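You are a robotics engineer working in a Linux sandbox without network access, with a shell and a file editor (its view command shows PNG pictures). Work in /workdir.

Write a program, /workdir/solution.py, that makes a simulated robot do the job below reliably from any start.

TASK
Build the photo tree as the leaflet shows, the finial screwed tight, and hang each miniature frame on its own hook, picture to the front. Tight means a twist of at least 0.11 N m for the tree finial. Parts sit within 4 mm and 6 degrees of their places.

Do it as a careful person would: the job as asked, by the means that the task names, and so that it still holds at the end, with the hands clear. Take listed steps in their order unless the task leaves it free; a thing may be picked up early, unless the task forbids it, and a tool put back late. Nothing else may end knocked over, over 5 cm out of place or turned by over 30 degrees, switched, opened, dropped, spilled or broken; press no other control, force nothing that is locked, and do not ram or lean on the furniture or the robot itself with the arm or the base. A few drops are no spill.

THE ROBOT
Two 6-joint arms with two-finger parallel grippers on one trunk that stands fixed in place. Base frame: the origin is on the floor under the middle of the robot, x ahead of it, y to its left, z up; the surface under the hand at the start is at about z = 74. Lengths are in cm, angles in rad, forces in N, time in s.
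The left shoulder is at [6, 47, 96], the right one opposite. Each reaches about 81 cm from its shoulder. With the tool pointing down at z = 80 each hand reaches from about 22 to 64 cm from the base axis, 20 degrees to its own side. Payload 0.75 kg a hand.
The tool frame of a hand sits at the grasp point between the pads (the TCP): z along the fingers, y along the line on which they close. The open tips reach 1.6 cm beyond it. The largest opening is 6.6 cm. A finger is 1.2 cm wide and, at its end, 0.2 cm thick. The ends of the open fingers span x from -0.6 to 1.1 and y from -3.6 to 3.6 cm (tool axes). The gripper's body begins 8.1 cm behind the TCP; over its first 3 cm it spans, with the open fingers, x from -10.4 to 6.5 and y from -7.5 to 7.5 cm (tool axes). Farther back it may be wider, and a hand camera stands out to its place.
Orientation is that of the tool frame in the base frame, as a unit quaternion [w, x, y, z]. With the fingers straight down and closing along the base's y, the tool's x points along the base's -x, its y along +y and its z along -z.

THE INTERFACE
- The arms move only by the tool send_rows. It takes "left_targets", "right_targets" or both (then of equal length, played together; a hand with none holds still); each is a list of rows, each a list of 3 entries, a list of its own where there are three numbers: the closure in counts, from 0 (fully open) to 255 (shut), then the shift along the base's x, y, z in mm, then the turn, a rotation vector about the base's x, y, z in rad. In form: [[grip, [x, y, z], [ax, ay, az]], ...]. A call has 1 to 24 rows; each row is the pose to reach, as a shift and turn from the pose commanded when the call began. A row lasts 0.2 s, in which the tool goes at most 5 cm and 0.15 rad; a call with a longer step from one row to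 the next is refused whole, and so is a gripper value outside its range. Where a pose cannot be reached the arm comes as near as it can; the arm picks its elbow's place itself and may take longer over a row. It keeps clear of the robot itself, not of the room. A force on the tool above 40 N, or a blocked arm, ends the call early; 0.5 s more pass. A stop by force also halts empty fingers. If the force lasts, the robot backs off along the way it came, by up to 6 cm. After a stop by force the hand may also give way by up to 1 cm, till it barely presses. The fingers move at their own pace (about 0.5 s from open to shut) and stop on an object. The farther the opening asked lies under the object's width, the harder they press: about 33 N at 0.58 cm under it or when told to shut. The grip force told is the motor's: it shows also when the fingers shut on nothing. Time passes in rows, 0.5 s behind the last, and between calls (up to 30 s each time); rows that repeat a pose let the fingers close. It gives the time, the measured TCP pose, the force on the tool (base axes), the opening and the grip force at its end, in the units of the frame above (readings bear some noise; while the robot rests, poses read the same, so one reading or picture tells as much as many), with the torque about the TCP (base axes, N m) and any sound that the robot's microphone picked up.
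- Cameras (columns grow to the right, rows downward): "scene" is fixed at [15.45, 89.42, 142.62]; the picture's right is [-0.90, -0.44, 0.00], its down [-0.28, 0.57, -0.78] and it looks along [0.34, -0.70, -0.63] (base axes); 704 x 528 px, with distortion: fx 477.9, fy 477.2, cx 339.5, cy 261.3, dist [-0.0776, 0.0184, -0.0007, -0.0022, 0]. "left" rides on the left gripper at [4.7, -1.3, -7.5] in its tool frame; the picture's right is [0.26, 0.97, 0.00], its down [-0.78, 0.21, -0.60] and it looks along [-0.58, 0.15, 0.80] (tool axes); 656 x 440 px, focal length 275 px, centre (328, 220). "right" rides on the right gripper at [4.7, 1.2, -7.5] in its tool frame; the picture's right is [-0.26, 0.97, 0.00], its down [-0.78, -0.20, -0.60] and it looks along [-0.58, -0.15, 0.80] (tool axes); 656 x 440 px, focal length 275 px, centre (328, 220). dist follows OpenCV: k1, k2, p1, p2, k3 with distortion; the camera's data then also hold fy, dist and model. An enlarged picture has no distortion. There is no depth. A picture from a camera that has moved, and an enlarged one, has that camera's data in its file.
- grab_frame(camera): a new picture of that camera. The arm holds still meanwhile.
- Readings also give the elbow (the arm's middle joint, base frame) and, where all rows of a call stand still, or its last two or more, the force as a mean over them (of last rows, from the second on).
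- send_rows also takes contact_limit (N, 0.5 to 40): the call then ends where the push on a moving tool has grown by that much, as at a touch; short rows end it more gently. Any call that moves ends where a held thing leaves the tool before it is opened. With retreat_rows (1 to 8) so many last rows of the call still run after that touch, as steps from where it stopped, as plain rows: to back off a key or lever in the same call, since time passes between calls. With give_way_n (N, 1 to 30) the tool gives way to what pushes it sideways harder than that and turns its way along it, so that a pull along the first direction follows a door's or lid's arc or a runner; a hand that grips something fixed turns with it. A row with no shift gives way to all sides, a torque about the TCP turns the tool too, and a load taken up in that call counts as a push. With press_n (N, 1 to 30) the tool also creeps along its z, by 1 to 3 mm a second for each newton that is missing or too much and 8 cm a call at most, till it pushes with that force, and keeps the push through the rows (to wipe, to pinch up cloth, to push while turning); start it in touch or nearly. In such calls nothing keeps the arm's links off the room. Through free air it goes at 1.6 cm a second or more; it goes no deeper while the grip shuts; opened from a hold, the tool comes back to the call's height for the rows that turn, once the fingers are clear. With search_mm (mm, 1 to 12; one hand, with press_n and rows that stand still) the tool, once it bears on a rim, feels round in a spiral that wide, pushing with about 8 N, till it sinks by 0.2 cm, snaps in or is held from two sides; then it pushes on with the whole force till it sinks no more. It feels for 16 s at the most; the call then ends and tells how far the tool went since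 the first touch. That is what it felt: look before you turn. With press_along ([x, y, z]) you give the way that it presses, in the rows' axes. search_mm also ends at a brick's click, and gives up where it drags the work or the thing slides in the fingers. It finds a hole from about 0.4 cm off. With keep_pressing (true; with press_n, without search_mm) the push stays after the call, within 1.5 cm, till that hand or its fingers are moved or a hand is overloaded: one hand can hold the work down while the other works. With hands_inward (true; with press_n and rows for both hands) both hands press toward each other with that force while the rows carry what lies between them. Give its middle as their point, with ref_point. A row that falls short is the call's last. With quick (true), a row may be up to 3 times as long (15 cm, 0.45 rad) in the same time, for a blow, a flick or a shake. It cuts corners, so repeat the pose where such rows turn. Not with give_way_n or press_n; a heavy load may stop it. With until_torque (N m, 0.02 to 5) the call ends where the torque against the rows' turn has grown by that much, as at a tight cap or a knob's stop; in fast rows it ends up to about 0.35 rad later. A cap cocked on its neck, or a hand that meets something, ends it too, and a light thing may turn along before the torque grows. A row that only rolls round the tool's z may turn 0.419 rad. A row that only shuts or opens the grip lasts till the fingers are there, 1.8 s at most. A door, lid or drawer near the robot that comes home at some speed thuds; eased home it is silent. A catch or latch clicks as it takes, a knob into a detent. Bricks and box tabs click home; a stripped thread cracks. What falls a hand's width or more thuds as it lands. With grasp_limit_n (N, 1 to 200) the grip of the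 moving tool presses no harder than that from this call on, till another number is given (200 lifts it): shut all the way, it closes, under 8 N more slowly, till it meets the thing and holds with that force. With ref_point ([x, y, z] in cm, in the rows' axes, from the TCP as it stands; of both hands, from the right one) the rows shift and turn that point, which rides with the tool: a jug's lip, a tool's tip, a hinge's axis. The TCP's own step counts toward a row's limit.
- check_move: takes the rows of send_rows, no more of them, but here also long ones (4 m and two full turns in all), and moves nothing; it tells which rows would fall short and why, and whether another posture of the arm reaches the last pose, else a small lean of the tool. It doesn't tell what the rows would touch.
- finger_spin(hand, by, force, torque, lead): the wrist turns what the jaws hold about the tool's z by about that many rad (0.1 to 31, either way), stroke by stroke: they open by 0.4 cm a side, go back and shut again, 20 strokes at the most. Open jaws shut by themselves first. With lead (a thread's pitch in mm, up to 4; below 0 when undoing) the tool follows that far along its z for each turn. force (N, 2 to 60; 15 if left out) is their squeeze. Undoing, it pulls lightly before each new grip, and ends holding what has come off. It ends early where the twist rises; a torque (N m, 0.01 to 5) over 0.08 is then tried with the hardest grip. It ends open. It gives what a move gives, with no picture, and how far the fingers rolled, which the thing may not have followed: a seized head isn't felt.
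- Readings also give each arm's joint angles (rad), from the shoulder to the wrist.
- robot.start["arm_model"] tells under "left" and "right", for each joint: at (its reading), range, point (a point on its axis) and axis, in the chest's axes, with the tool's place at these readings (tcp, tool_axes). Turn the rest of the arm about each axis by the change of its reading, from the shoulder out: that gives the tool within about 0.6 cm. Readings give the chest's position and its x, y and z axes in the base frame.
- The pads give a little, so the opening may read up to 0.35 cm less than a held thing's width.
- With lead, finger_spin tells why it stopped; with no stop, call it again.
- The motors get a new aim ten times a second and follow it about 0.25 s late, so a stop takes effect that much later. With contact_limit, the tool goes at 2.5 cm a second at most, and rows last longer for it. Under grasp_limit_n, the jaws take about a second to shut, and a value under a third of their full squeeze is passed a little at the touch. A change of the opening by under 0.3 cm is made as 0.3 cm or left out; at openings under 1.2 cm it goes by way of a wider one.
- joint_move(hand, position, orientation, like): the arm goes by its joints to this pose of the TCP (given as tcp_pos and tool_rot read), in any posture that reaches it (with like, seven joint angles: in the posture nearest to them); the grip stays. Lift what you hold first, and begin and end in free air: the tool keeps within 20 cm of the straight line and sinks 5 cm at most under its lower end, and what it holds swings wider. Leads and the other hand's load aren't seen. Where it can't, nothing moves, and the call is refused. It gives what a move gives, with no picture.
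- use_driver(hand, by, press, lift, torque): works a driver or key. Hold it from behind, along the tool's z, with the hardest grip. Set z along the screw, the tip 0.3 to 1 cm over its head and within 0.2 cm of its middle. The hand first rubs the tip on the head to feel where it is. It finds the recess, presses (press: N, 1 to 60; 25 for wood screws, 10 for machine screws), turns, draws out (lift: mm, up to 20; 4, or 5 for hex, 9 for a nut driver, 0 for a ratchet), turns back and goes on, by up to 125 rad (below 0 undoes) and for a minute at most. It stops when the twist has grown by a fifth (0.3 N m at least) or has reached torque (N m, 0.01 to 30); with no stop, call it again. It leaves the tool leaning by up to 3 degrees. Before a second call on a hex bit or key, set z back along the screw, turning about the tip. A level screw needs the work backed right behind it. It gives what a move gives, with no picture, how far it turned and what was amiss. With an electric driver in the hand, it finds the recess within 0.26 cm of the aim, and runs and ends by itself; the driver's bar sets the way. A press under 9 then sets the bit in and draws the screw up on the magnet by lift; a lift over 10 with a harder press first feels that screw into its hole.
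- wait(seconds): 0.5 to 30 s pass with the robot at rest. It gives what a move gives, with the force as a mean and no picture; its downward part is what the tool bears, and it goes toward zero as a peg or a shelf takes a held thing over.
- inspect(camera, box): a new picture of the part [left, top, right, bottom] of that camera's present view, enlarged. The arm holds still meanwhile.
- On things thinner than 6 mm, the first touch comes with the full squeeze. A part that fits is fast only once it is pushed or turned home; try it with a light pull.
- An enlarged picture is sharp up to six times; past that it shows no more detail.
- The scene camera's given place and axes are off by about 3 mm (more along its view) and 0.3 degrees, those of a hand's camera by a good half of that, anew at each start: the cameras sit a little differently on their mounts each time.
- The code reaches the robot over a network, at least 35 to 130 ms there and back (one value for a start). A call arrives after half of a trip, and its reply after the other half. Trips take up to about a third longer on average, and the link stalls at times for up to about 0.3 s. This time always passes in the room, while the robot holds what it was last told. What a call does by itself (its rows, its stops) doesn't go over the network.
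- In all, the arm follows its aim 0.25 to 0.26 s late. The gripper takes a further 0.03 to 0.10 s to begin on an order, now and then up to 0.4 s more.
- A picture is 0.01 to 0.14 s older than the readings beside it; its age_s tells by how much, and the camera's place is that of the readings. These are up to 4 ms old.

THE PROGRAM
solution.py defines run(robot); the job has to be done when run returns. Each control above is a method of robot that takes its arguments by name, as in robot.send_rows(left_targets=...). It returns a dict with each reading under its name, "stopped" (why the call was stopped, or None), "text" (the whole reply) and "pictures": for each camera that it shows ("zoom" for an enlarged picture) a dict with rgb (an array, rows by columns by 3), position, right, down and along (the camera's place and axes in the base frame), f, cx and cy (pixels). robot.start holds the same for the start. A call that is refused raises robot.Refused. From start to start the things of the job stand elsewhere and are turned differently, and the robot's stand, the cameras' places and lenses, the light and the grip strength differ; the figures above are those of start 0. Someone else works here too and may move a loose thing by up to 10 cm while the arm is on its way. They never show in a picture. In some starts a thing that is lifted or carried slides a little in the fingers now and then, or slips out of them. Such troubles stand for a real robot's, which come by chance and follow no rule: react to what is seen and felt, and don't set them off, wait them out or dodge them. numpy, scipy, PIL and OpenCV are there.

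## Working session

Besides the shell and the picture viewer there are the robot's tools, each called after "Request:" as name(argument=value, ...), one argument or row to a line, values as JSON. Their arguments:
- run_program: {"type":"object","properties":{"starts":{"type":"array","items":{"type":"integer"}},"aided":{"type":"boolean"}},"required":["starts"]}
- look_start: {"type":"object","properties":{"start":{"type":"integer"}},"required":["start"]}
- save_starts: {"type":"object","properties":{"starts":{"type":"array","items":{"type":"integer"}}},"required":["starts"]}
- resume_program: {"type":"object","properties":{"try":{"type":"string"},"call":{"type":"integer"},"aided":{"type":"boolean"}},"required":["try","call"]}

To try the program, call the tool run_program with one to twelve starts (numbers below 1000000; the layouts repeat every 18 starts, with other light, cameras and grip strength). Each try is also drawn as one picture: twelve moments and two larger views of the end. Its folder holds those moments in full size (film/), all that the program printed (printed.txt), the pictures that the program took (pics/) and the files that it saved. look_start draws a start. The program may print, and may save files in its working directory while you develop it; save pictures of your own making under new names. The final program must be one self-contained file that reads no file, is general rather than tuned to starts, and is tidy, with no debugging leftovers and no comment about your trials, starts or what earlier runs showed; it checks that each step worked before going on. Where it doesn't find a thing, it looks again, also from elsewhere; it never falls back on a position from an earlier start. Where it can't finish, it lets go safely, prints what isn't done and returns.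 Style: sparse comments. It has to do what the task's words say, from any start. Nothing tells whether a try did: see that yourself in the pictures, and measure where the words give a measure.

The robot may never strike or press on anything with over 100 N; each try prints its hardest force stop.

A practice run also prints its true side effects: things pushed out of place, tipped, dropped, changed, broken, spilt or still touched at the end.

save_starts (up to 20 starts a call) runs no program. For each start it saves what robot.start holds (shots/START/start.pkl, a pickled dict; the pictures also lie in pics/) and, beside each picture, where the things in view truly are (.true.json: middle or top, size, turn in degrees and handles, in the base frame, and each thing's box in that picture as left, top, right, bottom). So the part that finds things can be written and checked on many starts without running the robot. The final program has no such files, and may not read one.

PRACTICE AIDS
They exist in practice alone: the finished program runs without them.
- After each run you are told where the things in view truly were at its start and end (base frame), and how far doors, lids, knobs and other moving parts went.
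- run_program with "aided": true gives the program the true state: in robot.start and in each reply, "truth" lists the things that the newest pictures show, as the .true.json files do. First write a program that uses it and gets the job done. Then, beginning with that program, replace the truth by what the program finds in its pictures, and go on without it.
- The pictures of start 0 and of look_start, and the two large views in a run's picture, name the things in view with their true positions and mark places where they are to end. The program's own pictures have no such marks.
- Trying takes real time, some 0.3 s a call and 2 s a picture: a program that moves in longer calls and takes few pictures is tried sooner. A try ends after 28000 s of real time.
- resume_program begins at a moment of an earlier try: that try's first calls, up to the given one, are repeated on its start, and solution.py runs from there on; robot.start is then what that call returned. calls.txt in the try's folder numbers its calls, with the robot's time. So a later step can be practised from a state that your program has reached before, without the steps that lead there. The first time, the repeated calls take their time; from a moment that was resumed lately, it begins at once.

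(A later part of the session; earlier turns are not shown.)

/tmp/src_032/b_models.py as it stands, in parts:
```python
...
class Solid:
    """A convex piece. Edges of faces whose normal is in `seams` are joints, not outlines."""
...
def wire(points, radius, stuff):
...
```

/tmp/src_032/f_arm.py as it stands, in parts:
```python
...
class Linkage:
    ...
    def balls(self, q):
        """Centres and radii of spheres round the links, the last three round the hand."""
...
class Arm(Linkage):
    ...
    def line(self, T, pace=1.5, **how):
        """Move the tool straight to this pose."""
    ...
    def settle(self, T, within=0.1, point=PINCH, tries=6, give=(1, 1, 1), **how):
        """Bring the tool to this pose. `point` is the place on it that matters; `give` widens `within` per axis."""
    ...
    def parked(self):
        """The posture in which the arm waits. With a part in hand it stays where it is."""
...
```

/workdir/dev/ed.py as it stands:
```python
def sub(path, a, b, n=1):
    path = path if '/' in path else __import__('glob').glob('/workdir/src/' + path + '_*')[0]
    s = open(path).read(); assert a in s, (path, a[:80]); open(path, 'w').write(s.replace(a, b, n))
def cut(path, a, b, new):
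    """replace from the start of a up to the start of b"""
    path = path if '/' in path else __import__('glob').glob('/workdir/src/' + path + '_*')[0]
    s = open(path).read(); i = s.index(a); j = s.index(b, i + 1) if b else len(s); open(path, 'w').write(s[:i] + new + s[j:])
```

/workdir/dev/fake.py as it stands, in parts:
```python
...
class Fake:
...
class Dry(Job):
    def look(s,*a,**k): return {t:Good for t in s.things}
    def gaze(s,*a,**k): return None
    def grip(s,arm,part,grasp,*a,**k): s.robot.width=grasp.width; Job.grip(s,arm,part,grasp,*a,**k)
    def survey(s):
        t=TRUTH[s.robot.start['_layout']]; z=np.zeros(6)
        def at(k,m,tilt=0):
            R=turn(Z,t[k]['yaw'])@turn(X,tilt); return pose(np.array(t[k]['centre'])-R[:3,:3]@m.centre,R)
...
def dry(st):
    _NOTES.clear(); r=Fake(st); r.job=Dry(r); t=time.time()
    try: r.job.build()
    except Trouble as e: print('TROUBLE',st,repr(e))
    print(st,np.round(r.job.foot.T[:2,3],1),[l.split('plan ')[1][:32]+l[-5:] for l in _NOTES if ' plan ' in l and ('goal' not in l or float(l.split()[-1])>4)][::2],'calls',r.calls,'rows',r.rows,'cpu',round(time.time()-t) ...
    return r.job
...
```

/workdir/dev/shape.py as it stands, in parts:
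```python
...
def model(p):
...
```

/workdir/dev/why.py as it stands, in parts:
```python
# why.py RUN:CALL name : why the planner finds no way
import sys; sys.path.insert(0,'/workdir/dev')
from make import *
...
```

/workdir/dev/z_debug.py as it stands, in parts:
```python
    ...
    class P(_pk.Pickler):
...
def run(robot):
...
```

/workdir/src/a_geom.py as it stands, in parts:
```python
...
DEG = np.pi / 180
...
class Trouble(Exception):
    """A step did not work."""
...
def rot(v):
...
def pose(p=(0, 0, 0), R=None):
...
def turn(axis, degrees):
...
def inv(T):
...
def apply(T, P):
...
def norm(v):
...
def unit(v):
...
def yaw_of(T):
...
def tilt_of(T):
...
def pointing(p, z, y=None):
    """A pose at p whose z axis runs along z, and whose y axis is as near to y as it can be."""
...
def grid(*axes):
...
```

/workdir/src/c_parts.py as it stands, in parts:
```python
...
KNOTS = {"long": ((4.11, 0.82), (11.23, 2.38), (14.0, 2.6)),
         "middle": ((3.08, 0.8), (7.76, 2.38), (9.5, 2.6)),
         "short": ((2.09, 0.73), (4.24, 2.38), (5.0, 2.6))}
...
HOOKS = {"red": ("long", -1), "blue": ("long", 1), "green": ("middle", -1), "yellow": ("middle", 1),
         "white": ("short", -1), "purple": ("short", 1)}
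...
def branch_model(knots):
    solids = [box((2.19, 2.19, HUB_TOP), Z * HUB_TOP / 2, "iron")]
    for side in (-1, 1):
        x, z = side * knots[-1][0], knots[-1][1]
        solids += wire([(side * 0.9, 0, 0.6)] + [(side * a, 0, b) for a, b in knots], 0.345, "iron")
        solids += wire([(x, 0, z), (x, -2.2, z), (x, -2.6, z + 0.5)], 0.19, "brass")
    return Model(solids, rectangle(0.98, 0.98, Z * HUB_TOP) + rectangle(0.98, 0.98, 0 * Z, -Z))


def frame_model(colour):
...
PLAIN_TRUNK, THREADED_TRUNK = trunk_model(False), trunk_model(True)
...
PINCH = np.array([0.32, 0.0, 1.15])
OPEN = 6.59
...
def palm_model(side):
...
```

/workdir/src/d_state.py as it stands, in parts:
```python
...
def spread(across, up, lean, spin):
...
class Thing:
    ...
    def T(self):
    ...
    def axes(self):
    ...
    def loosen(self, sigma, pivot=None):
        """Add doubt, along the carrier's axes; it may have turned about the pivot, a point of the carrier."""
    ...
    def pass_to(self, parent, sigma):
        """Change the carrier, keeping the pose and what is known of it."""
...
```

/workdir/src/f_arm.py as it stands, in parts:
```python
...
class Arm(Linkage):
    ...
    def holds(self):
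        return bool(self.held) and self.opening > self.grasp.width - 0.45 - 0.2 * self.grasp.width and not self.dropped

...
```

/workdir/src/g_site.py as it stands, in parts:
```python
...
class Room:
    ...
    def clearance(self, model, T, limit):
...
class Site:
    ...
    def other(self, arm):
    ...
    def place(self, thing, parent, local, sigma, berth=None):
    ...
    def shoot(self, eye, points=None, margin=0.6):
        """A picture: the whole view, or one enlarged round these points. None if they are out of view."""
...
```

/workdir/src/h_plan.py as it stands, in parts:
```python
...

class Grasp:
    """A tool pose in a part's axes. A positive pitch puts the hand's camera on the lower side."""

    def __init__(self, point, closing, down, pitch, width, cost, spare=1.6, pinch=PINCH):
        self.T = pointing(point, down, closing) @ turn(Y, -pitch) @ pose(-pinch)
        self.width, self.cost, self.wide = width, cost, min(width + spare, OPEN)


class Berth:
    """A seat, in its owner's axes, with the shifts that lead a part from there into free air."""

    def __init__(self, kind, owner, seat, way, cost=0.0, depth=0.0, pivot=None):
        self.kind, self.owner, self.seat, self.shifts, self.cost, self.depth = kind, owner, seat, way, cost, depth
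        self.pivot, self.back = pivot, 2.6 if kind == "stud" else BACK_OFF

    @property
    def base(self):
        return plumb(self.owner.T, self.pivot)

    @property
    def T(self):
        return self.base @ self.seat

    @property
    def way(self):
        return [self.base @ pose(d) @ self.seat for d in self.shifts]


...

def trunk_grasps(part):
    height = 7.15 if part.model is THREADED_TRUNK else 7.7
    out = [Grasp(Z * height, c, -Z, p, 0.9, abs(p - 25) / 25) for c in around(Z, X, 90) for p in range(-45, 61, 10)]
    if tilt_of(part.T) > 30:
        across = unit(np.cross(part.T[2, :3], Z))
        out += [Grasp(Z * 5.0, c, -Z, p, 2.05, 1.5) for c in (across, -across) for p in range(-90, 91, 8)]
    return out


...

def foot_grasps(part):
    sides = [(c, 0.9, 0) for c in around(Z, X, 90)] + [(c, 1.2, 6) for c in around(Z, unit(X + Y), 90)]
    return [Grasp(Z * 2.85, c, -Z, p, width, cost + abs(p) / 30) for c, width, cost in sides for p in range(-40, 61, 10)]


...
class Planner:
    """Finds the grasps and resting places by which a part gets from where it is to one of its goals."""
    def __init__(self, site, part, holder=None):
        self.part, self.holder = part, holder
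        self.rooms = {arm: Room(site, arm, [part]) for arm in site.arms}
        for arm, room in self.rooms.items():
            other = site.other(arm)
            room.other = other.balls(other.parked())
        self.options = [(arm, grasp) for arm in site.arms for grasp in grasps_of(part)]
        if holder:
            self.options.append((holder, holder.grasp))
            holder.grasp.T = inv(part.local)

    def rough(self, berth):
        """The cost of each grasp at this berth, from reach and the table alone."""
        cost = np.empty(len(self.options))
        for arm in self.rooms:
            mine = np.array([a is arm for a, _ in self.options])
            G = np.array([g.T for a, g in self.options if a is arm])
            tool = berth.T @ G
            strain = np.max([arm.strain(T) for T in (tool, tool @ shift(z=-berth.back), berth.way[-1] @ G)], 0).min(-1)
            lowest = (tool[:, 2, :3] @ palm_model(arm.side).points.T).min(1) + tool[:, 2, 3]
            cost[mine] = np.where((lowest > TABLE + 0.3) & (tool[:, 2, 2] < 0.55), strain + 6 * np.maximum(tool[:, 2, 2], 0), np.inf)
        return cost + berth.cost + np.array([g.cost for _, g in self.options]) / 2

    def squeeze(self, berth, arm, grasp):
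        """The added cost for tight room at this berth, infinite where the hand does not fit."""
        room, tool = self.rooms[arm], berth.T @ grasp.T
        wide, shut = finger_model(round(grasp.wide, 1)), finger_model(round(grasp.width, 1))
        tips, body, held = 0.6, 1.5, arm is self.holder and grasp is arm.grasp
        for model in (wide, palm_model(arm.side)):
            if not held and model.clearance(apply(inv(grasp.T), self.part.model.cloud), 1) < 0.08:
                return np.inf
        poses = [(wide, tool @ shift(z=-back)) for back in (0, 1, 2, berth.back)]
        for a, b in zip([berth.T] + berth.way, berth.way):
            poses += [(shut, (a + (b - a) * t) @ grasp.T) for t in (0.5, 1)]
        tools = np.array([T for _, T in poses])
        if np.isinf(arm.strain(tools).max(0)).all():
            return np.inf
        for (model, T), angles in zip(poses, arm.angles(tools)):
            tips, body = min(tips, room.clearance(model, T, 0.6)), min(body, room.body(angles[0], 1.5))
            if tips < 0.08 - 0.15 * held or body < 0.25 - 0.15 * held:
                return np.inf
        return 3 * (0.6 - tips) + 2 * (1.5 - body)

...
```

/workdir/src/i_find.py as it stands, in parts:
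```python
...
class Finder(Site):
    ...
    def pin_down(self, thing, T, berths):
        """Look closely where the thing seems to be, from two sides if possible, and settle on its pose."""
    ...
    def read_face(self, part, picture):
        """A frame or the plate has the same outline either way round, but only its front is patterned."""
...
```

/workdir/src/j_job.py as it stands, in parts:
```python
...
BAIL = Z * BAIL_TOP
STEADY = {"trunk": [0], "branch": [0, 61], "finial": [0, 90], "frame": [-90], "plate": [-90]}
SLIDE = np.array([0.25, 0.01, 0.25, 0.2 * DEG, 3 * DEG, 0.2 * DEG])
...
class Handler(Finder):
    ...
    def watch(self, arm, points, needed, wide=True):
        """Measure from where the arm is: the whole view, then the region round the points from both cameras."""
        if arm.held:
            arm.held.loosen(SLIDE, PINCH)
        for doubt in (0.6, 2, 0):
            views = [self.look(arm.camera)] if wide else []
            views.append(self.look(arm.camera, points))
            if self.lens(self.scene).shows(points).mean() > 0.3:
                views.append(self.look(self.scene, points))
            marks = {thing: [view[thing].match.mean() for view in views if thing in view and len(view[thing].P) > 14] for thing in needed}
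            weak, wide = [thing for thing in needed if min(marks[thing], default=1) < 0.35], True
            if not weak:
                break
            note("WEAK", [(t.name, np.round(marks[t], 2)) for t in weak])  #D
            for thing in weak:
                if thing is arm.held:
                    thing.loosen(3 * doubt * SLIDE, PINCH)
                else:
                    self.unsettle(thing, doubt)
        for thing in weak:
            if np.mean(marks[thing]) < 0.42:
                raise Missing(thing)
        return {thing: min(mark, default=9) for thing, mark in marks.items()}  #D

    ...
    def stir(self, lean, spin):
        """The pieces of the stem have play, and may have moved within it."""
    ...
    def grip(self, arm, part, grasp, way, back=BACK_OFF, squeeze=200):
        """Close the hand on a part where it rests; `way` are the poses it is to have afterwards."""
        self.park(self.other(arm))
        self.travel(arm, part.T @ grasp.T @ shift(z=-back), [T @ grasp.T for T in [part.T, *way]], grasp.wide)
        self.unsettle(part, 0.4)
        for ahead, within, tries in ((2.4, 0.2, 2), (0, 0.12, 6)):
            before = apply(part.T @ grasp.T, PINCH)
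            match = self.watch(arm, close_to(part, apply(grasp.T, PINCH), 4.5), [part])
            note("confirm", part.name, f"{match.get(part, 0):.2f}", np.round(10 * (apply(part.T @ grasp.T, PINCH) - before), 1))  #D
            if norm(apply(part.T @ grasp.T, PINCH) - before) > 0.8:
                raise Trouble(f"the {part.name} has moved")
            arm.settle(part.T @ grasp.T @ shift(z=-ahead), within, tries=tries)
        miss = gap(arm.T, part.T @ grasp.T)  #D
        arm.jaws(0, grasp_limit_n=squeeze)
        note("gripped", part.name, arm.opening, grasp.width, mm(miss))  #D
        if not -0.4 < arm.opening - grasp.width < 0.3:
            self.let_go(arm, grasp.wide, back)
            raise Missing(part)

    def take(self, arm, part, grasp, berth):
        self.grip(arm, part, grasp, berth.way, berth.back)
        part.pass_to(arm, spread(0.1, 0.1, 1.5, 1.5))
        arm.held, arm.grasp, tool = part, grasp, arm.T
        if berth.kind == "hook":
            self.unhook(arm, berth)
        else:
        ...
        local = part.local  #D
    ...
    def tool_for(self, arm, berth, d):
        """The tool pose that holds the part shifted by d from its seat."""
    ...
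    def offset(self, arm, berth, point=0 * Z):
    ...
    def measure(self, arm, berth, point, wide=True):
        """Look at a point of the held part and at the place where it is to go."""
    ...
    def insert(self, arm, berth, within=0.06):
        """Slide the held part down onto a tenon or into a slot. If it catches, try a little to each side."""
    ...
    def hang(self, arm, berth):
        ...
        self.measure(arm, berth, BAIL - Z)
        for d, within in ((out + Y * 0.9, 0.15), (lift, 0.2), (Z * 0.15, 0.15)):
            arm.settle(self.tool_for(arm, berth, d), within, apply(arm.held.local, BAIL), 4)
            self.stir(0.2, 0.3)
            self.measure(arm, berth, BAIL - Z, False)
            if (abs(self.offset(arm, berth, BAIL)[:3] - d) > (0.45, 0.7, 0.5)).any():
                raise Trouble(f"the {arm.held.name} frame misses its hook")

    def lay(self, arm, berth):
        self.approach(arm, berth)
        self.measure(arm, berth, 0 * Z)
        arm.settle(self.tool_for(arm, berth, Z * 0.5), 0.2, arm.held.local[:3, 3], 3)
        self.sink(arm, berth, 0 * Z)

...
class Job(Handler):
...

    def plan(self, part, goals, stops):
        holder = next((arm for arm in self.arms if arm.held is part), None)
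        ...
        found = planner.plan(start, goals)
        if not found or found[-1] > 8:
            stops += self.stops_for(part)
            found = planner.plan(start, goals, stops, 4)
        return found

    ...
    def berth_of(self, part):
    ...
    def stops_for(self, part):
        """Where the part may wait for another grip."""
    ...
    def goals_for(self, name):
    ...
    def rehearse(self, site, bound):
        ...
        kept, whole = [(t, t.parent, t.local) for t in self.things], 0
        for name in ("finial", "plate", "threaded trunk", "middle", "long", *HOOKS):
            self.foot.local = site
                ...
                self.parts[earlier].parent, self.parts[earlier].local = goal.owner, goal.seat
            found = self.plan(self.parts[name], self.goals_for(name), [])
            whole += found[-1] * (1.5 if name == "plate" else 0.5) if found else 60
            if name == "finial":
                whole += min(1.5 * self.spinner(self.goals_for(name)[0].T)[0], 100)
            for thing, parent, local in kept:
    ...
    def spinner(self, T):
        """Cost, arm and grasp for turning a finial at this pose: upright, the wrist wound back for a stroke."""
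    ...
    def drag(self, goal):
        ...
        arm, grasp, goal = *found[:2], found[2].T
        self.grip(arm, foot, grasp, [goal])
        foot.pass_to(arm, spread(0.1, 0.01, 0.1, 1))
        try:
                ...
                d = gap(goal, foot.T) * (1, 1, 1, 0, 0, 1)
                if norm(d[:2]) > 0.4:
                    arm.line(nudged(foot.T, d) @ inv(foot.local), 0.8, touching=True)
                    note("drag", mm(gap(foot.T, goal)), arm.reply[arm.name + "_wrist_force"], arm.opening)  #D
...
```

```bash
cd /workdir; cat > /tmp/p.py <<'E'
import sys; sys.path.insert(0,'/workdir/dev')
from ed import *
sub('c','''        solids += wire([(x, 0, z), (x, -2.2, z), (x, -2.6, z + 0.5)], 0.19, "brass")
''','''        solids += wire([(x, 0, z), (x, -2.2, z), (x, -2.6, z + 0.5)], 0.19, "brass")
        leaf = [(side * (0.39 * abs(x) + a), y, b) for a, b in ((0.85, 1.4), (0.95, 2.3), (2.45, 3.3), (1.9, 1.7)) for y in (0.1, 0.3)]
        solids.append(Solid(leaf, "green", drawn=False))
''')
cut('h','class Grasp:','class Berth:','''class Grasp:
    """A tool pose in a part's axes. A positive pitch puts the hand's camera on the lower side."""

    def __init__(self, point, closing, down, pitch, width, cost, spare=1.6, pinch=PINCH, firm=True):
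        self.T = pointing(point, down, closing) @ turn(Y, -pitch) @ pose(-pinch)
        self.width, self.cost, self.wide, self.firm = width, cost, min(width + spare, OPEN), firm


''')
cut('h','def trunk_grasps','def foot_grasps','''def makeshifts(points, closings, width, cost=3, **kw):
    """Grasps from all sides. They serve to move a part that lies badly to where it can be taken properly."""
    return [Grasp(point, way * c, down, 0, width, cost, 1.3, firm=False, **kw) for point, c in itertools.product(points, closings)
            for way in (-1, 1) for down in around(c, pointing(point, c)[:3, 0], 12)]


def trunk_grasps(part):
    height = 7.15 if part.model is THREADED_TRUNK else 7.7
    out = [Grasp(Z * height, c, -Z, p, 0.9, abs(p - 25) / 25) for c in around(Z, X, 90) for p in range(-45, 61, 10)]
    if tilt_of(part.T) > 30:
        across = unit(np.cross(part.T[2, :3], Z))
        out += makeshifts([Z * 5.2, Z * 3.5, Z * 1.2], [rot(Z * a * DEG) @ across for a in (-20, 0, 20)], 2.05)
    return out


def branch_grasps(part):
    out = [Grasp(Z * 0.78, c, -Z, p, 2.19, abs(p - 5) / 25) for c in (Y, -Y) for p in range(-50, 51, 10)]
    (x0, z0), _, (x, z) = KNOTS[part.name]
    for side in (-1, 1):
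        if part.name == "short":
            out += makeshifts([(side * x, -1.25, z)], [X], 0.38)
        else:
            along = unit(np.array([side * (x0 - 0.9), 0, z0 - 0.6]))
            out += makeshifts([(side * (x0 / 2 + 0.65), 0, z0 / 2 + 0.3)], around(along, Y)[:12], 0.69)
    return out


def finial_grasps(part):
    start = unit(np.cross(part.T[2, :3], Z)) if tilt_of(part.T) > 20 else X
    return makeshifts([Z * 1.5], [Z], 3.0) + [Grasp(Z * 2.0, c, -Z, p, 2.56, min(abs(p) / 15, 2), pinch=Z * 0.7)
                                              for c in around(Z, start, 30) for p in range(-180, 180, 6)]


def edge_grasps(height, width, cost):
    return [Grasp(Z * height, -way * X, -Z, way * p, width, cost + min(abs(p - 40) / 40, 2) + (way < 0) * 0.5)
            for way in (1, -1) for p in range(-180, 180, 6)]


def frame_grasps(part):
    out = edge_grasps(4.6, 5.2, 0) + edge_grasps(3.6, 5.2, 0.5)
    if part.tumbled:
        out += makeshifts([Z * 1.2], [X], 5.2) + makeshifts(grid((-1.9, 1.9), [0], [2.9]), [Z], 5.8)
        out += makeshifts(grid((-1.9, 1.9), [0], (0.8, 5.0)), [Y], 0.92)
    return out


def plate_grasps(part):
    out = [Grasp((x, 0, 2.15), c, -Z, p, 0.36, 1.5) for x in (-2, 0, 2) for c in (Y, -Y) for p in range(-45, 46, 15)]
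    if part.tumbled:
        out += makeshifts(grid((-2.2, 0, 2.2), [0], [1.4]), [Z], 2.8) + makeshifts(grid((-2.2, 2.2), [0], (0.65, 2.15)), [Y], 0.36)
    return edge_grasps(2.05, 6.0, 0) + out


''')
sub('h','''            room.other = other.balls(other.parked())
        self.options''','''            room.other = other.balls(other.rest if other is holder else other.parked())
        self.options''')
sub('h','''        return cost + berth.cost + np.array([g.cost for _, g in self.options]) / 2''','''        return cost + berth.cost + [g.cost / 2 + 8 * (berth.kind != "table" and not g.firm) for _, g in self.options]''')
sub('h','''        for model in (wide, palm_model(arm.side)):
            if not held and model.clearance(apply(inv(grasp.T), self.part.model.cloud), 1) < 0.08:
                return np.inf''','''        for model, least in ((wide, 0.08), (shut, -0.15), (palm_model(arm.side), 0.08)):
            if not held and model.clearance(apply(inv(grasp.T), self.part.model.cloud), 1) < least:
                return np.inf''')
sub('j','''STEADY = {"trunk": [0], "branch": [0, 61], "finial": [0, 90], "frame": [-90], "plate": [-90]}''','''STEADY = {"trunk": [0, 90], "branch": [0, 61, -113], "finial": [0, 90], "frame": [-90, 90], "plate": [-90, 90]}''')
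sub('j','''                    thing.loosen(3 * doubt * SLIDE, PINCH)''','''                    thing.loosen(doubt * (3 * SLIDE + spread(0, 0, 4, 4)), PINCH)''')
sub('j','''        if not -0.4 < arm.opening - grasp.width < 0.3:''','''        if not max(grasp.width - 0.4, grasp.width / 3) < arm.opening < grasp.width + 0.3:''')
sub('f','''self.opening > self.grasp.width - 0.45 - 0.2 * self.grasp.width and''','''self.opening > max(0.8 * self.grasp.width - 0.45, 0.1) and''')
sub('j','''        part.pass_to(arm, spread(0.1, 0.1, 1.5, 1.5))''','''        part.pass_to(arm, spread(0.1, 0.1, 1.5, 1.5) * (1 if grasp.firm else 2))''')
cut('j','''        for d, within in ((out + Y * 0.9''','''    def lay(''','''        for d, within in ((out + Y * 0.9, 0.15), (lift, 0.2), (Z * 0.15, 0.15)):
            for _ in range(3):
                arm.settle(self.tool_for(arm, berth, d), within, apply(arm.held.local, BAIL), 4)
                self.stir(0.3, 0.3)
                self.measure(arm, berth, BAIL - Z, False)
                miss = abs(self.offset(arm, berth, BAIL)[:3] - d)
                if (miss < (0.4, 0.7, 0.45)).all():
                    break
            else:
                raise Trouble(f"the {arm.held.name} frame misses its hook")

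''')
sub('j','''        if not found or found[-1] > 8:
            stops += self.stops_for(part)
            found = planner.plan(start, goals, stops, 4)
        return found''','''        for enough in [8] + [np.inf] * patience:
            if not found or found[-1] > enough:
                stops += self.stops_for(part)
                found = planner.plan(start, goals, stops, 4)
        return found''')
sub('j','def plan(self, part, goals, stops):','def plan(self, part, goals, stops, patience=2):')
sub('j','self.goals_for(name), [])\n            whole','self.goals_for(name), [], 0)\n            whole')
E
python3 /tmp/p.py; echo "Grasp.firm = True" >> dev/z_debug.py; python3 dev/why.py 033_start2:344 short 033_start7:276 short 033_start8:387 finial 033_start9:837 white 033_start12:502 plate 033_start13:1040 purple 033_start14:222 "upper trunk" 033_start1:616 red 033_start13:182 long | cut -c1-150
```

```text
== 033_start2:344 short [52.1  2.3 79.4] axes [[-0.88, 0.46, 0.16], [-0.46, -0.89, -0.02], [0.13, -0.09, 0.99]] parent left foot [36.4  4.4]
None 0.8
== 033_start7:276 short [69.8  0.6 76.3] axes [[-0.65, -0.76, 0.0], [-0.29, 0.25, -0.92], [0.7, -0.6, -0.38]] parent None foot [36.3  5.9]
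options 284 rough 0 fit 0
None 1.1
== 033_start8:387 finial [39.8  3.4 76.1] axes [[-0.98, -0.16, 0.1], [0.12, -0.09, 0.99], [-0.15, 0.98, 0.11]] parent None foot [37.7  7. ]
options 1560 rough 108 fit 0
None 3.8
== 033_start9:837 white [50.3 -2.8 76.6] axes [[0.03, 0.02, -1.0], [0.99, 0.13, 0.03], [0.13, -0.99, -0.01]] parent None foot [36.9  4.4]
options 1320 rough 65 fit 52
('right', 'peg', array([ 51.6, -42.6,  74.6]), np.float64(18.0)) 0.6
== 033_start12:502 plate [38.1  7.8 76.1] axes [[0.33, -0.95, -0.01], [0.94, 0.33, -0.05], [0.04, 0.01, 1.0]] parent None foot [41.2  8.4]
options 1164 rough 158 fit 0
None 4.6
== 033_start13:1040 purple [ 41.5 -16.5  74.5] axes [[-0.74, -0.67, 0.0], [0.01, -0.0, 1.0], [-0.67, 0.74, 0.01]] parent None foot [36.9  5.2]
options 1320 rough 97 fit 41
('right', 'table', array([ 52.2, -57.2,  74.5]), np.float64(30.2)) 2.5
== 033_start14:222 upper trunk [52.7 16.  75.6] axes [[0.64, -0.77, 0.0], [-0.0, 0.0, 1.0], [-0.77, -0.64, 0.0]] parent None foot [41.2  8.9]
options 1168 rough 85 fit 7
('left', 'table', array([53.8, 43.7, 75.1]), np.float64(16.1)) 1.1
== 033_start1:616 red [35.  -3.7 89.4] axes [[0.2, -0.98, 0.0], [0.98, 0.2, 0.0], [-0.0, 0.0, 1.0]] parent right foot [37.1  6.6]
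('right', 'hook', array([37.9, -3.3, 84.5]), np.float64(4.9)) 0.1
== 033_start13:182 long [36.6  5.9 86.6] axes [[0.28, -0.86, 0.43], [0.95, 0.31, 0.01], [-0.14, 0.41, 0.9]] parent left foot [36.8  5.2]
None 4.3
```

```bash
cd /workdir; grep -E "site|plan |drag|foot|TROUBLE" runs/033_start13/notes.txt | cut -c1-140 | head -40;  grep -E "site|drag|\] foot|TROUBLE" runs/033_start14/notes.txt runs/033_start12/notes.txt | cut -d: -f2 | cut -c1-140 | head -50
```

```text
[13] candidate foot [55.3 -7.4 74. ] 0.63 scene
[19] candidate foot [55.6 -7.6 74. ] 0.48 right
[21] candidate foot [55.4 -6.9 74. ] 0.73 right
[24] pinned foot [55.5 -7.2 75.8] -90 0 [0.86, 0.89]
[48] SNAP foot
[48] site 37.20000000000023 6.656970862366002 20.0 17.9
[48] site 37.20000000000023 6.656970862366002 12.0 17.9
[48] site 37.20000000000023 5.400000000000176 20.0 18.4
[48] site 37.20000000000023 5.400000000000176 12.0 17.7
[48] site 37.20000000000023 7.928782972628234 20.0 18.0
[48] site 37.20000000000023 7.928782972628234 12.0 17.7
[48] site 37.20000000000023 4.652390858514977 20.0 18.0
[48] site 37.20000000000023 4.652390858514977 12.0 18.5
[48] site 37.20000000000023 9.216935010510518 20.0 18.6
[48] site 37.20000000000023 9.216935010510518 12.0 18.3
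[48] site 38.70000000000023 7.862933170714172 20.0 17.9
[48] site 38.70000000000023 7.862933170714172 12.0 17.8
[48] site 38.70000000000023 6.5684529111241545 20.0 17.9
[48] site 38.70000000000023 6.5684529111241545 12.0 18.2
[48] site 38.70000000000023 9.175272638127517 20.0 18.5
[48] site 38.70000000000023 9.175272638127517 12.0 18.6
[48] site 38.70000000000023 5.799635923938908 20.0 18.6
[48] site 38.70000000000023 5.799635923938908 12.0 18.8
[48] site 38.70000000000023 10.507398010007769 20.0 18.6
[48] site 38.70000000000023 10.507398010007769 12.0 20.3
[48] site 40.20000000000023 9.166681350957539 20.0 18.2
[48] site 40.20000000000023 9.166681350957539 12.0 19.6
[48] site 40.20000000000023 7.829092428181035 20.0 18.3
[48] site 40.20000000000023 7.829092428181035 12.0 18.6
[48] site 40.20000000000023 10.525899599853268 20.0 18.4
[48] site 40.20000000000023 10.525899599853268 12.0 17.8
[48] site 40.20000000000023 7.036016214596621 20.0 17.7
[48] site 40.20000000000023 7.036016214596621 12.0 18.1
[54] confirm foot 0.74 [-0.   0.2  0. ]
[57] confirm foot 0.93 [ 0. -0.  0.]
[59] gripped foot 0.87 0.9 [-0.1 -0.8  0.6  0.  -0.  -0.1]
[61] drag [ 9.9 -4.5 -1.6 -0.5 -0.4 -1. ] [2.3, -2.7, 1.7] 0.87
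[62] drag [ 5.2 -2.2 -1.7 -0.6 -0.7 -0.3] [13.2, 16.0, -5.8] 0.86
[65] TROUBLE Stopped('stopped in row 4 (right hand): the held thing left the tool; the commanded pose is now the measured one') 
[72] RELOCATE foot
[43] site 41.450000000000216 8.95663658402448 20.0 16.4
[43] site 41.450000000000216 8.95663658402448 12.0 17.2
[43] site 41.450000000000216 8.140541691886838 20.0 16.8
[43] site 41.450000000000216 8.140541691886838 12.0 17.1
[56] drag [10.6 -7.6 -1.9 -0.4  0.  -0.8] [-6.2, -18.3, 4.8] 0.88
[57] drag [-11.5   6.   -1.7  -0.8   0.1   1.4] [-0.6, 0.2, -2.8] 0.88
[58] drag [-6.2  1.4 -1.9 -1.1  0.4  0.5] [-5.1, -4.1, -2.5] 0.88
[66] foot [ -3.9  -0.4   0.   -0.   -0.  -44.3]
[84] foot [ -3.1  -0.7   0.1   0.   -0.  -44.3]
[104] foot [ -2.1  -0.7   0.1   0.   -0.  -44.3]
[122] foot [ -2.3  -0.5   0.    0.   -0.  -44.4]
[214] TROUBLE Stopped('test drop') 
[222] TROUBLE Trouble('no way to handle the upper trunk') 
[226] TROUBLE Trouble('no way to handle the upper trunk') 
[228] TROUBLE Trouble('no way to handle the upper trunk') 
[230] TROUBLE Trouble('no way to handle the upper trunk') 
[232] TROUBLE Trouble('no way to handle the upper trunk') 
[41] site 41.200000000001346 10.095257757302988 20.0 17.0
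[41] site 41.200000000001346 10.095257757302988 12.0 17.4
[41] site 41.200000000001346 8.72520411550304 20.0 16.3
[41] site 41.200000000001346 8.72520411550304 12.0 17.0
[41] site 41.200000000001346 11.490001408055434 20.0 16.6
[41] site 41.200000000001346 11.490001408055434 12.0 18.9
[41] site 41.200000000001346 7.913941104277278 20.0 16.9
[41] site 41.200000000001346 7.913941104277278 12.0 17.1
[41] site 41.200000000001346 12.912465621580886 20.0 18.5
[41] site 41.200000000001346 12.912465621580886 12.0 62.9
[41] site 42.700000000001346 11.58658446294821 20.0 17.3
[41] site 42.700000000001346 11.58658446294821 12.0 19.5
[41] site 42.700000000001346 10.161026072922425 20.0 16.8
[41] site 42.700000000001346 10.161026072922425 12.0 19.2
[41] site 42.700000000001346 13.042526595756549 20.0 20.1
[41] site 42.700000000001346 13.042526595756549 12.0 62.9
[41] site 42.700000000001346 9.318837597548807 20.0 16.4
[41] site 42.700000000001346 9.318837597548807 12.0 17.8
[41] site 42.700000000001346 14.53293976966961 20.0 16.3
[41] site 42.700000000001346 14.53293976966961 12.0 62.9
[41] site 44.200000000001346 13.210060668892922 20.0 16.4
[41] site 44.200000000001346 13.210060668892922 12.0 63.1
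[41] site 44.200000000001346 11.718843556369961 20.0 18.7
[41] site 44.200000000001346 11.718843556369961 12.0 63.8
[41] site 44.200000000001346 14.739187858953436 20.0 64.5
[41] site 44.200000000001346 14.739187858953436 12.0 62.9
[41] site 44.200000000001346 10.840353984034948 20.0 16.7
[41] site 44.200000000001346 10.840353984034948 12.0 16.3
[41] site 44.200000000001346 16.311891553895062 20.0 64.5
[41] site 44.200000000001346 16.311891553895062 12.0 63.1
[87] TROUBLE Stopped('stopped in row 13 (left hand)
[112] drag [ 6.8  2.7 -0.1 -0.  -0.2  0.7] [15.7, -8.3, -10.1] 0.9
[113] drag [ 0.1 -0.1  0.1  0.1 -0.2  0.4] [14.1, -6.2, -9.5] 0.9
```

```bash
cd /workdir; awk -F'[][]' '$2>=65 && $2<=215' runs/033_start13/notes.txt | grep -vE "down|SNAP|measure|confirm" | cut -c1-170 | head -40
```

```text
[71] review {}
[72] review {}
[72] RELOCATE foot
[73] candidate foot [38.9  6.1 74. ] 0.67 scene
[76] rests ['0:0.65', '0:0.65'] 2
[76] pinned foot [38.9  6.1 75.8] -84 0 [0.81, 0.84]
[88] gripped foot 0.87 0.9 [-0.6  0.5 -1.1  0.   0.1  0.1]
[89] drag [10.1  6.7 -0.4  0.2 -0.7  0.2] [15.7, -13.0, -7.9] 0.89
[90] drag [-4.4 -2.9 -0.7  0.2 -0.5  0. ] [11.3, -12.4, -8.2] 0.87
[91] drag [-2.2 -1.3 -0.5  0.2 -0.3  0.1] [-2.3, 2.7, -9.9] 0.87
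[97] rests ['0:0.68', '0:0.68'] 2
[97] pinned foot [36.8  5.3 75.8] -78 0 [0.79, 0.85]
[97] foot [-3.6 -1.5 -0.  -0.  -0.  -0. ]
[97] plan lower trunk left goal [-1.    0.    0.    0.    0.42 -0.91] 0.3
[107] gripped lower trunk 0.8 0.9 [-0.2  0.  -1.   0.1 -0.2 -0.4]
[111] in hand lower trunk 0.78 [-0.6  0.1  0.1 -0.9 -0.1 -0.5]
[111] plan lower trunk left goal [-1.    0.02 -0.01  0.02  0.43 -0.9 ] 0.2
[125] ready [ 0.1  0.4 16.  -0.  -0.1 -0.1]
[138] left lower trunk 0.71 [ 0.  -0.5 -0.2 -0.2  0.   0.1]
[138] plan long left goal [-0.06  0.97 -0.25 -0.21 -0.26 -0.94] 3.9
[150] gripped long 0.57 0.69 [ 0.5 -0.9 -0.2 -0.1  0.1 -0.1]
[154] in hand long 0.84 [0.1 0.2 0.4 0.6 0.  0.2]
[154] plan long left goal [-0.05  0.97 -0.24 -0.2  -0.25 -0.95] 1.8
[165] ready [-0.1 -0.6 28.6  0.   0.2  0. ]
[177] WEAK [('long', array([0.07])), ('lower trunk', array([0.22]))]
[180] TROUBLE Trouble('the left arm cannot reach there') 
[181] review {}
[182] review {}
[182] TROUBLE Trouble('no way to handle the long') 
[183] review {}
[184] review {}
[184] TROUBLE Trouble('no way to handle the long') 
[185] review {}
[186] review {}
[186] plan long left ('table', array([56.9,  1.2, 75. ])) [-0.06  0.96 -0.26 -0.61 -0.24 -0.76] 17.2
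[199] left long 0.65 [ 3.3 -0.5 -1.4 -0.1 -0.1  0.5]
[199] plan long left goal [ 0.11 -0.87  0.49 -0.19 -0.5  -0.85] 5.9
[210] gripped long 0.57 0.69 [ 0.5 -0.9  0.6 -0.1 -0.2 -0.1]
[214] in hand long 0.69 [-0.7 -0.6  1.  -5.2 -1.5  0.3]
[214] plan long left goal [ 0.09 -0.91  0.41 -0.17 -0.42 -0.89] 2.1
```

```bash
cd /workdir; cat > /tmp/p.py <<'E'
import sys; sys.path.insert(0,'/workdir/dev')
from ed import *
sub('j','''        self.grip(arm, foot, grasp, [goal])
''','''        self.grip(arm, foot, grasp, [goal], squeeze=200 if grasp.firm else 14)
''')
sub('j','''                if norm(d[:2]) > 0.4:
                    arm.line(nudged''','''                if norm(d[:2]) > 0.4 or abs(d[5]) > 3 * DEG:
                    arm.line(nudged''')
sub('h','''Grasp(Z * 2.85, c, -Z, p, width, cost + abs(p) / 30) for''','''Grasp(Z * 2.85, c, -Z, p, width, cost + abs(p) / 30, firm=not cost) for''')
sub('/workdir/dev/fake.py',"and ('goal' not in l or float(l.split()[-1])>4)][::2]","and ('goal' not in l or float(l.split()[-1])>4) and 'plan red' not in l][::2]")
E
python3 /tmp/p.py; (python3 dev/fake.py 0 1 2 3 4 5 6 7 8 > /tmp/f1.txt 2>&1 &  python3 dev/fake.py 9 10 11 12 13 14 15 16 17 > /tmp/f2.txt 2>&1; wait); cat /tmp/f1.txt /tmp/f2.txt | sed "s/array(//g; s/'table', //g; s/  */ /g" | cut -c1-330
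```

```text
Traceback (most recent call last):
 File "/workdir/dev/fake.py", line 48, in <module>
 for st in sys.argv[1:]: dry(int(st))
 ~~~^^^^^^^^^
 File "/workdir/dev/fake.py", line 43, in dry
 try: r.job.build()
 ~~~~~~~~~~~^^
 File "<string>", line 2246, in build
 File "<string>", line 2221, in work
 File "<string>", line 2123, in place_foot
 File "<string>", line 2109, in drag
 File "<string>", line 1564, in pin_down
 File "<string>", line 1523, in search
 File "<string>", line 1217, in shoot
AttributeError: 'Fake' object has no attribute 'inspect'
Traceback (most recent call last):
 File "/workdir/dev/fake.py", line 48, in <module>
 for st in sys.argv[1:]: dry(int(st))
 ~~~^^^^^^^^^
 File "/workdir/dev/fake.py", line 43, in dry
 try: r.job.build()
 ~~~~~~~~~~~^^
 File "<string>", line 2246, in build
 File "<string>", line 2221, in work
 File "<string>", line 2123, in place_foot
 File "<string>", line 2109, in drag
 File "<string>", line 1564, in pin_down
 File "<string>", line 1523, in search
 File "<string>", line 1217, in shoot
AttributeError: 'Fake' object has no attribute 'inspect'
```

```bash
cd /workdir; python3 - <<'E'
import sys; sys.path.insert(0,'/workdir/dev')
from ed import *
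sub('/workdir/dev/fake.py',"    def gaze(s,*a,**k): return None\n","    def gaze(s,*a,**k): return None\n    def pin_down(s,t,T,b): s.place(t,None,T,np.zeros(6)); return True\n    def read_face(s,*a): pass\n    def shoot(s,*a): pass\n")
E
(python3 dev/fake.py 0 1 2 3 4 5 6 7 8 > /tmp/f1.txt 2>&1 &  python3 dev/fake.py 9 10 11 12 13 14 15 16 17 > /tmp/f2.txt 2>&1; wait); cat /tmp/f1.txt /tmp/f2.txt | sed "s/array(//g; s/'table', //g; s/  */ /g" | cut -c1-330
```

```text
Still running in the background as job /tmp/bash_jobs.1000/98673a4cdae9 (pid 21055).
```

```bash
cd /workdir; cat /tmp/bash_jobs.1000/98673a4cdae9/rc; ps aux | grep fake | head; cat /tmp/f1.txt /tmp/f2.txt | sed "s/array(//g; s/'table', //g; s/  */ /g" | cut -c1-330 | head -40
```

```text
agent    21083  0.0  0.0   4320  2688 ?        S    19:24   0:00 grep fakecat: /tmp/bash_jobs.1000/98673a4cdae9/rc: No such file or directory
```

```bash
cd /workdir; kill -INT 21059 21060; sleep 3; cat /tmp/f1.txt /tmp/f2.txt | sed "s/array(//g; s/'table', //g; s/  */ /g" | cut -c1-300 | head -60
```

```text
9 [36.5 6.1] [] calls 282 rows 2284 cpu 92
10 [36.5 6.1] ['long left goal [ 0. 1. 0. 0. 11.1'] calls 281 rows 2318 cpu 207
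11 [36.5 6.1] [] calls 289 rows 2380 cpu 87
12 [42.2 8.8] ['long left goal [ 0. 1. 0. ] 4.1', "short left ([48.4] 8.1"] calls 322 rows 2611 cpu 58
TROUBLE 0 ['threaded trunk'] Trouble('no way to handle the short')
TROUBLE 0 ['threaded trunk'] Trouble('no way to handle the short')
TROUBLE 0 ['threaded trunk'] Trouble('no way to handle the short')
TROUBLE 0 ['threaded trunk'] Trouble('no way to handle the short')
TROUBLE 0 ['threaded trunk'] Trouble('no way to handle the short')
TROUBLE 0 ['threaded trunk'] Trouble('no way to handle the short')
Not done: short, plate, finial, red, blue, green, yellow, white, purple
13 [37.1 5.1] ['long left goal [ 0.05 -0.71 0.7 11.8'] calls 115 rows 854 cpu 134
14 [42.2 8.8] [] calls 302 rows 2454 cpu 24
15 [37.2 4.6] ['short left goal [ 0. 1. 0.] 4.6'] calls 289 rows 2381 cpu 21
16 [39.5 8.5] ["plate right ('peg', [ 31.2 11.2", 'plate right goal [ 1. 0. 0] 5.9', "blue right ('peg', [ 39.7,] 6.8"] calls 312 rows 2454 cpu 123
17 [36.5 4.9] ['short left goal [-1. 0. 0. 11.5', "plate right ('peg', [ 31.4 11.0", 'plate right goal [ 1. 0. 0] 5.8'] calls 296 rows 2396 cpu 105bash: kill: (21060) - No such process
```

```bash
cd /workdir; sleep 5; cat /tmp/f1.txt | sed "s/array(//g; s/'table', //g; s/  */ /g" | cut -c1-300 | head -20; pkill -f fake.py; cat > /tmp/a.py <<'E'
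import sys; sys.path.insert(0,'/workdir/dev')
sys.argv+=['a','b']
from fake import *
for L in range(18):
    r=Fake(L); job=r.job=Dry(r); job.survey(); out=[]
    for n in ('long','middle','short'):
        part=job.parts[n]; P=Planner(job,part); b=job.berth_of(part); c=P.rough(b)
        ok=[i for i in np.flatnonzero(np.isfinite(c))]; firm=[i for i in ok if P.options[i][1].firm]
        fit_=[i for i in ok if np.isfinite(P.squeeze(b,*P.options[i]))]
        out.append(f"{n} {np.round(part.T[:2,3])} yaw {yaw_of(part.T):4.0f} hub {len(firm)}/{sum(P.options[i][1].firm for i in fit_)} all {len(ok)}/{len(fit_)}")
    print(L,' | '.join(out),flush=True)
E
timeout 500 python3 /tmp/a.py
```

```text
0 long [37. 46.] yaw   91 hub 20/16 all 228/177 | middle [54. 44.] yaw    2 hub 7/6 all 182/116 | short [70. 35.] yaw   53 hub 0/0 all 11/0
1 long [44. 53.] yaw  160 hub 20/0 all 209/135 | middle [46. 45.] yaw   -5 hub 9/8 all 229/128 | short [50. 18.] yaw -167 hub 15/13 all 43/27
2 long [49. 41.] yaw  -11 hub 16/14 all 192/138 | middle [49. 31.] yaw   -5 hub 18/17 all 218/133 | short [55.  5.] yaw -174 hub 5/3 all 14/5
3 long [48. 57.] yaw  -14 hub 20/16 all 230/151 | middle [50. 51.] yaw  -14 hub 18/17 all 222/118 | short [62. 40.] yaw  -20 hub 11/4 all 28/11
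4 long [41. 38.] yaw   -6 hub 14/9 all 247/158 | middle [45. 31.] yaw   -6 hub 18/17 all 242/129 | short [48. 25.] yaw   -6 hub 16/13 all 53/36
5 long [44. 45.] yaw    5 hub 13/8 all 241/158 | middle [49. 40.] yaw    5 hub 16/15 all 229/122 | short [65. 16.] yaw   45 hub 0/0 all 12/2
6 long [54. 37.] yaw   -4 hub 10/7 all 184/129 | middle [57. 31.] yaw   -4 hub 14/13 all 166/90 | short [68. 11.] yaw   97 hub 0/0 all 3/0
7 long [45. 50.] yaw  178 hub 0/0 all 177/128 | middle [49. 40.] yaw    6 hub 17/16 all 229/141 | short [61. 32.] yaw  174 hub 7/1 all 26/11
8 long [41. 45.] yaw    6 hub 14/9 all 252/160 | middle [46. 40.] yaw    6 hub 18/17 all 247/131 | short [62. 25.] yaw   39 hub 9/0 all 27/4
9 long [48. 41.] yaw  -11 hub 8/7 all 210/140 | middle [51. 35.] yaw  -11 hub 8/7 all 189/98 | short [54. 28.] yaw  -11 hub 12/9 all 47/32
10 long [47. 51.] yaw  -33 hub 20/0 all 207/135 | middle [38. 34.] yaw  175 hub 16/10 all 217/106 | short [57. 22.] yaw  169 hub 11/2 all 28/9
11 long [45. 41.] yaw   -3 hub 12/8 all 234/154 | middle [49. 35.] yaw   -3 hub 15/14 all 221/117 | short [62. 20.] yaw  -78 hub 7/1 all 25/5
12 long [41. 26.] yaw  -83 hub 20/16 all 215/136 | middle [58. 42.] yaw    1 hub 9/8 all 161/102 | short [72. 29.] yaw  -64 hub 0/0 all 7/0
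13 long [50. 44.] yaw -174 hub 0/0 all 165/124 | middle [55. 33.] yaw   -5 hub 13/12 all 179/115 | short [66. 21.] yaw   80 hub 0/0 all 4/0
14 long [59. 37.] yaw  -11 hub 6/5 all 146/95 | middle [61. 31.] yaw  -11 hub 7/6 all 123/63 | short [65. 24.] yaw  -11 hub 9/6 all 20/13
15 long [45. 38.] yaw  176 hub 12/9 all 186/126 | middle [53. 28.] yaw   -4 hub 15/14 all 185/121 | short [68. 18.] yaw  -17 hub 5/0 all 5/0
16 long [30. 57.] yaw  -86 hub 20/16 all 214/123 | middle [46. 53.] yaw    2 hub 12/10 all 236/141 | short [58. 35.] yaw   89 hub 15/7 all 34/15
17 long [32. 49.] yaw  -91 hub 20/16 all 212/154 | middle [47. 48.] yaw  116 hub 20/17 all 216/154 | short [50. 30.] yaw  167 hub 0/0 all 35/12
```

```bash
cd /workdir; cat > /tmp/p.py <<'E'
import sys; sys.path.insert(0,'/workdir/dev')
from ed import *
cut('h','def branch_grasps','def finial_grasps','''def branch_grasps(part):
    out = [Grasp(Z * 0.78, c, -Z, p, 2.19, abs(p - 5) / 25) for c in (Y, -Y) for p in range(-50, 51, 10)]
    out += [Grasp(Z * 0.78, rot(Z * a * DEG) @ c, -Z, p, 2.4, 4, 1.9, firm=False)
            for c in (Y, -Y) for a in (-20, 20) for p in range(-50, 51, 10)]
    (x0, z0), (x1, z1), (x, z) = KNOTS[part.name]
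    for side in (-1, 1):
        if part.name == "short":
            # Its leaf lies on the rod, so the fingers must close nearly across the leaf.
            along = unit(np.array([side * (x1 - x0), 0, z1 - z0]))
            out += makeshifts([(side * (x0 + x1) / 2, 0, (z0 + z1) / 2)], [rot(along * a * DEG) @ Y for a in (-16, 0, 16)], 0.69)
            out += makeshifts([(side * x, -1.25, z)], [rot(Y * a * DEG) @ X for a in (-30, -15, 0, 15, 30)], 0.38)
        else:
            along = unit(np.array([side * (x0 - 0.9), 0, z0 - 0.6]))
            out += makeshifts([(side * (x0 / 2 + 0.65), 0, z0 / 2 + 0.3)], around(along, Y, 20)[:9], 0.69)
    return out


''')
sub('h','''        for model, least in ((wide, 0.08), (shut, -0.15), (palm_model(arm.side), 0.08)):''','''        for model, least in ((wide, 0.08), (shut, -0.25), (palm_model(arm.side), 0.08)):''')
sub('j','''            found = self.plan(self.parts[name], self.goals_for(name), [], 0)
''','''            part, goals = self.parts[name], self.goals_for(name)
            found = self.plan(part, goals, [], 0) if part.kind in ("frame", "plate") else Planner(self, part).plan(goals[0], goals[:1])
''')
sub('j','''self.spinner(self.goals_for(name)[0].T)[0], 100)''','''self.spinner(goals[0].T)[0], 100)''')
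sub('j','''("finial", "plate", "threaded trunk", "middle", "long", *HOOKS)''','''("finial", "plate", "threaded trunk", "long", *HOOKS)''')
E
python3 /tmp/p.py; sed -i "s/for n in ('long','middle','short')/for n in ('short',)/" /tmp/a.py; timeout 500 python3 /tmp/a.py; cat > /tmp/b.py <<'E'
import sys; sys.path.insert(0,'/workdir/dev')
sys.argv+=['a','b']
from fake import *
import cProfile,pstats
cProfile.run('dry(13)','/tmp/prof'); pstats.Stats('/tmp/prof').sort_stats('cumtime').print_stats(22)
E
timeout 400 python3 /tmp/b.py | cut -c1-150 | grep -v '^$' | head -40
```

```text
0 short [70. 35.] yaw   53 hub 0/0 all 53/2
1 short [50. 18.] yaw -167 hub 15/13 all 234/145
2 short [55.  5.] yaw -174 hub 5/3 all 94/35
3 short [62. 40.] yaw  -20 hub 11/4 all 171/79
4 short [48. 25.] yaw   -6 hub 16/13 all 292/150
5 short [65. 16.] yaw   45 hub 0/0 all 40/11
6 short [68. 11.] yaw   97 hub 0/0 all 13/0
7 short [61. 32.] yaw  174 hub 7/1 all 183/80
8 short [62. 25.] yaw   39 hub 9/0 all 128/32
9 short [54. 28.] yaw  -11 hub 12/9 all 251/124
10 short [57. 22.] yaw  169 hub 11/2 all 165/61
11 short [62. 20.] yaw  -78 hub 7/1 all 118/26
12 short [72. 29.] yaw  -64 hub 0/0 all 34/5
13 short [66. 21.] yaw   80 hub 0/0 all 17/0
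14 short [65. 24.] yaw  -11 hub 9/6 all 127/57
15 short [68. 18.] yaw  -17 hub 5/0 all 47/17
16 short [58. 35.] yaw   89 hub 15/7 all 211/97
17 short [50. 30.] yaw  167 hub 0/0 all 177/49
TROUBLE 0 ['threaded trunk'] Trouble('no way to handle the short')
TROUBLE 0 ['threaded trunk'] Trouble('no way to handle the short')
TROUBLE 0 ['threaded trunk'] Trouble('no way to handle the short')
TROUBLE 0 ['threaded trunk'] Trouble('no way to handle the short')
TROUBLE 0 ['threaded trunk'] Trouble('no way to handle the short')
TROUBLE 0 ['threaded trunk'] Trouble('no way to handle the short')
Not done: short, plate, finial, red, blue, green, yellow, white, purple
13 [37.1  5.1] ['long left goal [ 0.04 -0.77  0.6 12.0'] calls 116 rows 862 cpu 96
Thu Dec 31 19:29:43 2026    /tmp/prof
         76778787 function calls (76563057 primitive calls) in 96.315 seconds
   Ordered by: cumulative time
   List reduced from 477 to 22 due to restriction <22>
   ncalls  tottime  percall  cumtime  percall filename:lineno(function)
        1    0.000    0.000   96.315   96.315 {built-in method builtins.exec}
        1    0.000    0.000   96.315   96.315 <string>:1(<module>)
        1    0.000    0.000   96.315   96.315 /workdir/dev/fake.py:44(dry)
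        1    0.001    0.001   96.291   96.291 <string>:2243(build)
        6    0.000    0.000   96.156   16.026 <string>:2222(work)
      202    0.011    0.000   72.157    0.357 <string>:1926(plan)
        1    0.000    0.000   70.544   70.544 <string>:2119(place_foot)
        1    0.001    0.001   70.220   70.220 <string>:2016(choose_site)
       28    0.098    0.004   70.177    2.506 <string>:1997(rehearse)
      348    1.047    0.003   51.551    0.148 <string>:1450(plan)
      287    0.034    0.000   38.213    0.133 <string>:1407(__init__)
      574    0.561    0.001   37.278    0.065 <string>:1391(grasps_of)
     8741    0.495    0.000   35.549    0.004 <string>:1430(squeeze)
   217472    1.033    0.000   33.152    0.000 <string>:1284(__init__)
   220440    0.907    0.000   29.013    0.000 <string>:116(pointing)
       11    0.000    0.000   25.612    2.328 <string>:2169(mount)
       11    0.011    0.001   24.561    2.233 <string>:1937(bring)
    79848    0.108    0.000   20.104    0.000 <string>:1077(clearance)
    39669    0.449    0.000   19.712    0.000 <string>:1081(body)
   346939    5.670    0.000   15.411    0.000 <string>:269(clearance)
     3018    3.595    0.001   14.529    0.005 <string>:1418(rough)
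```

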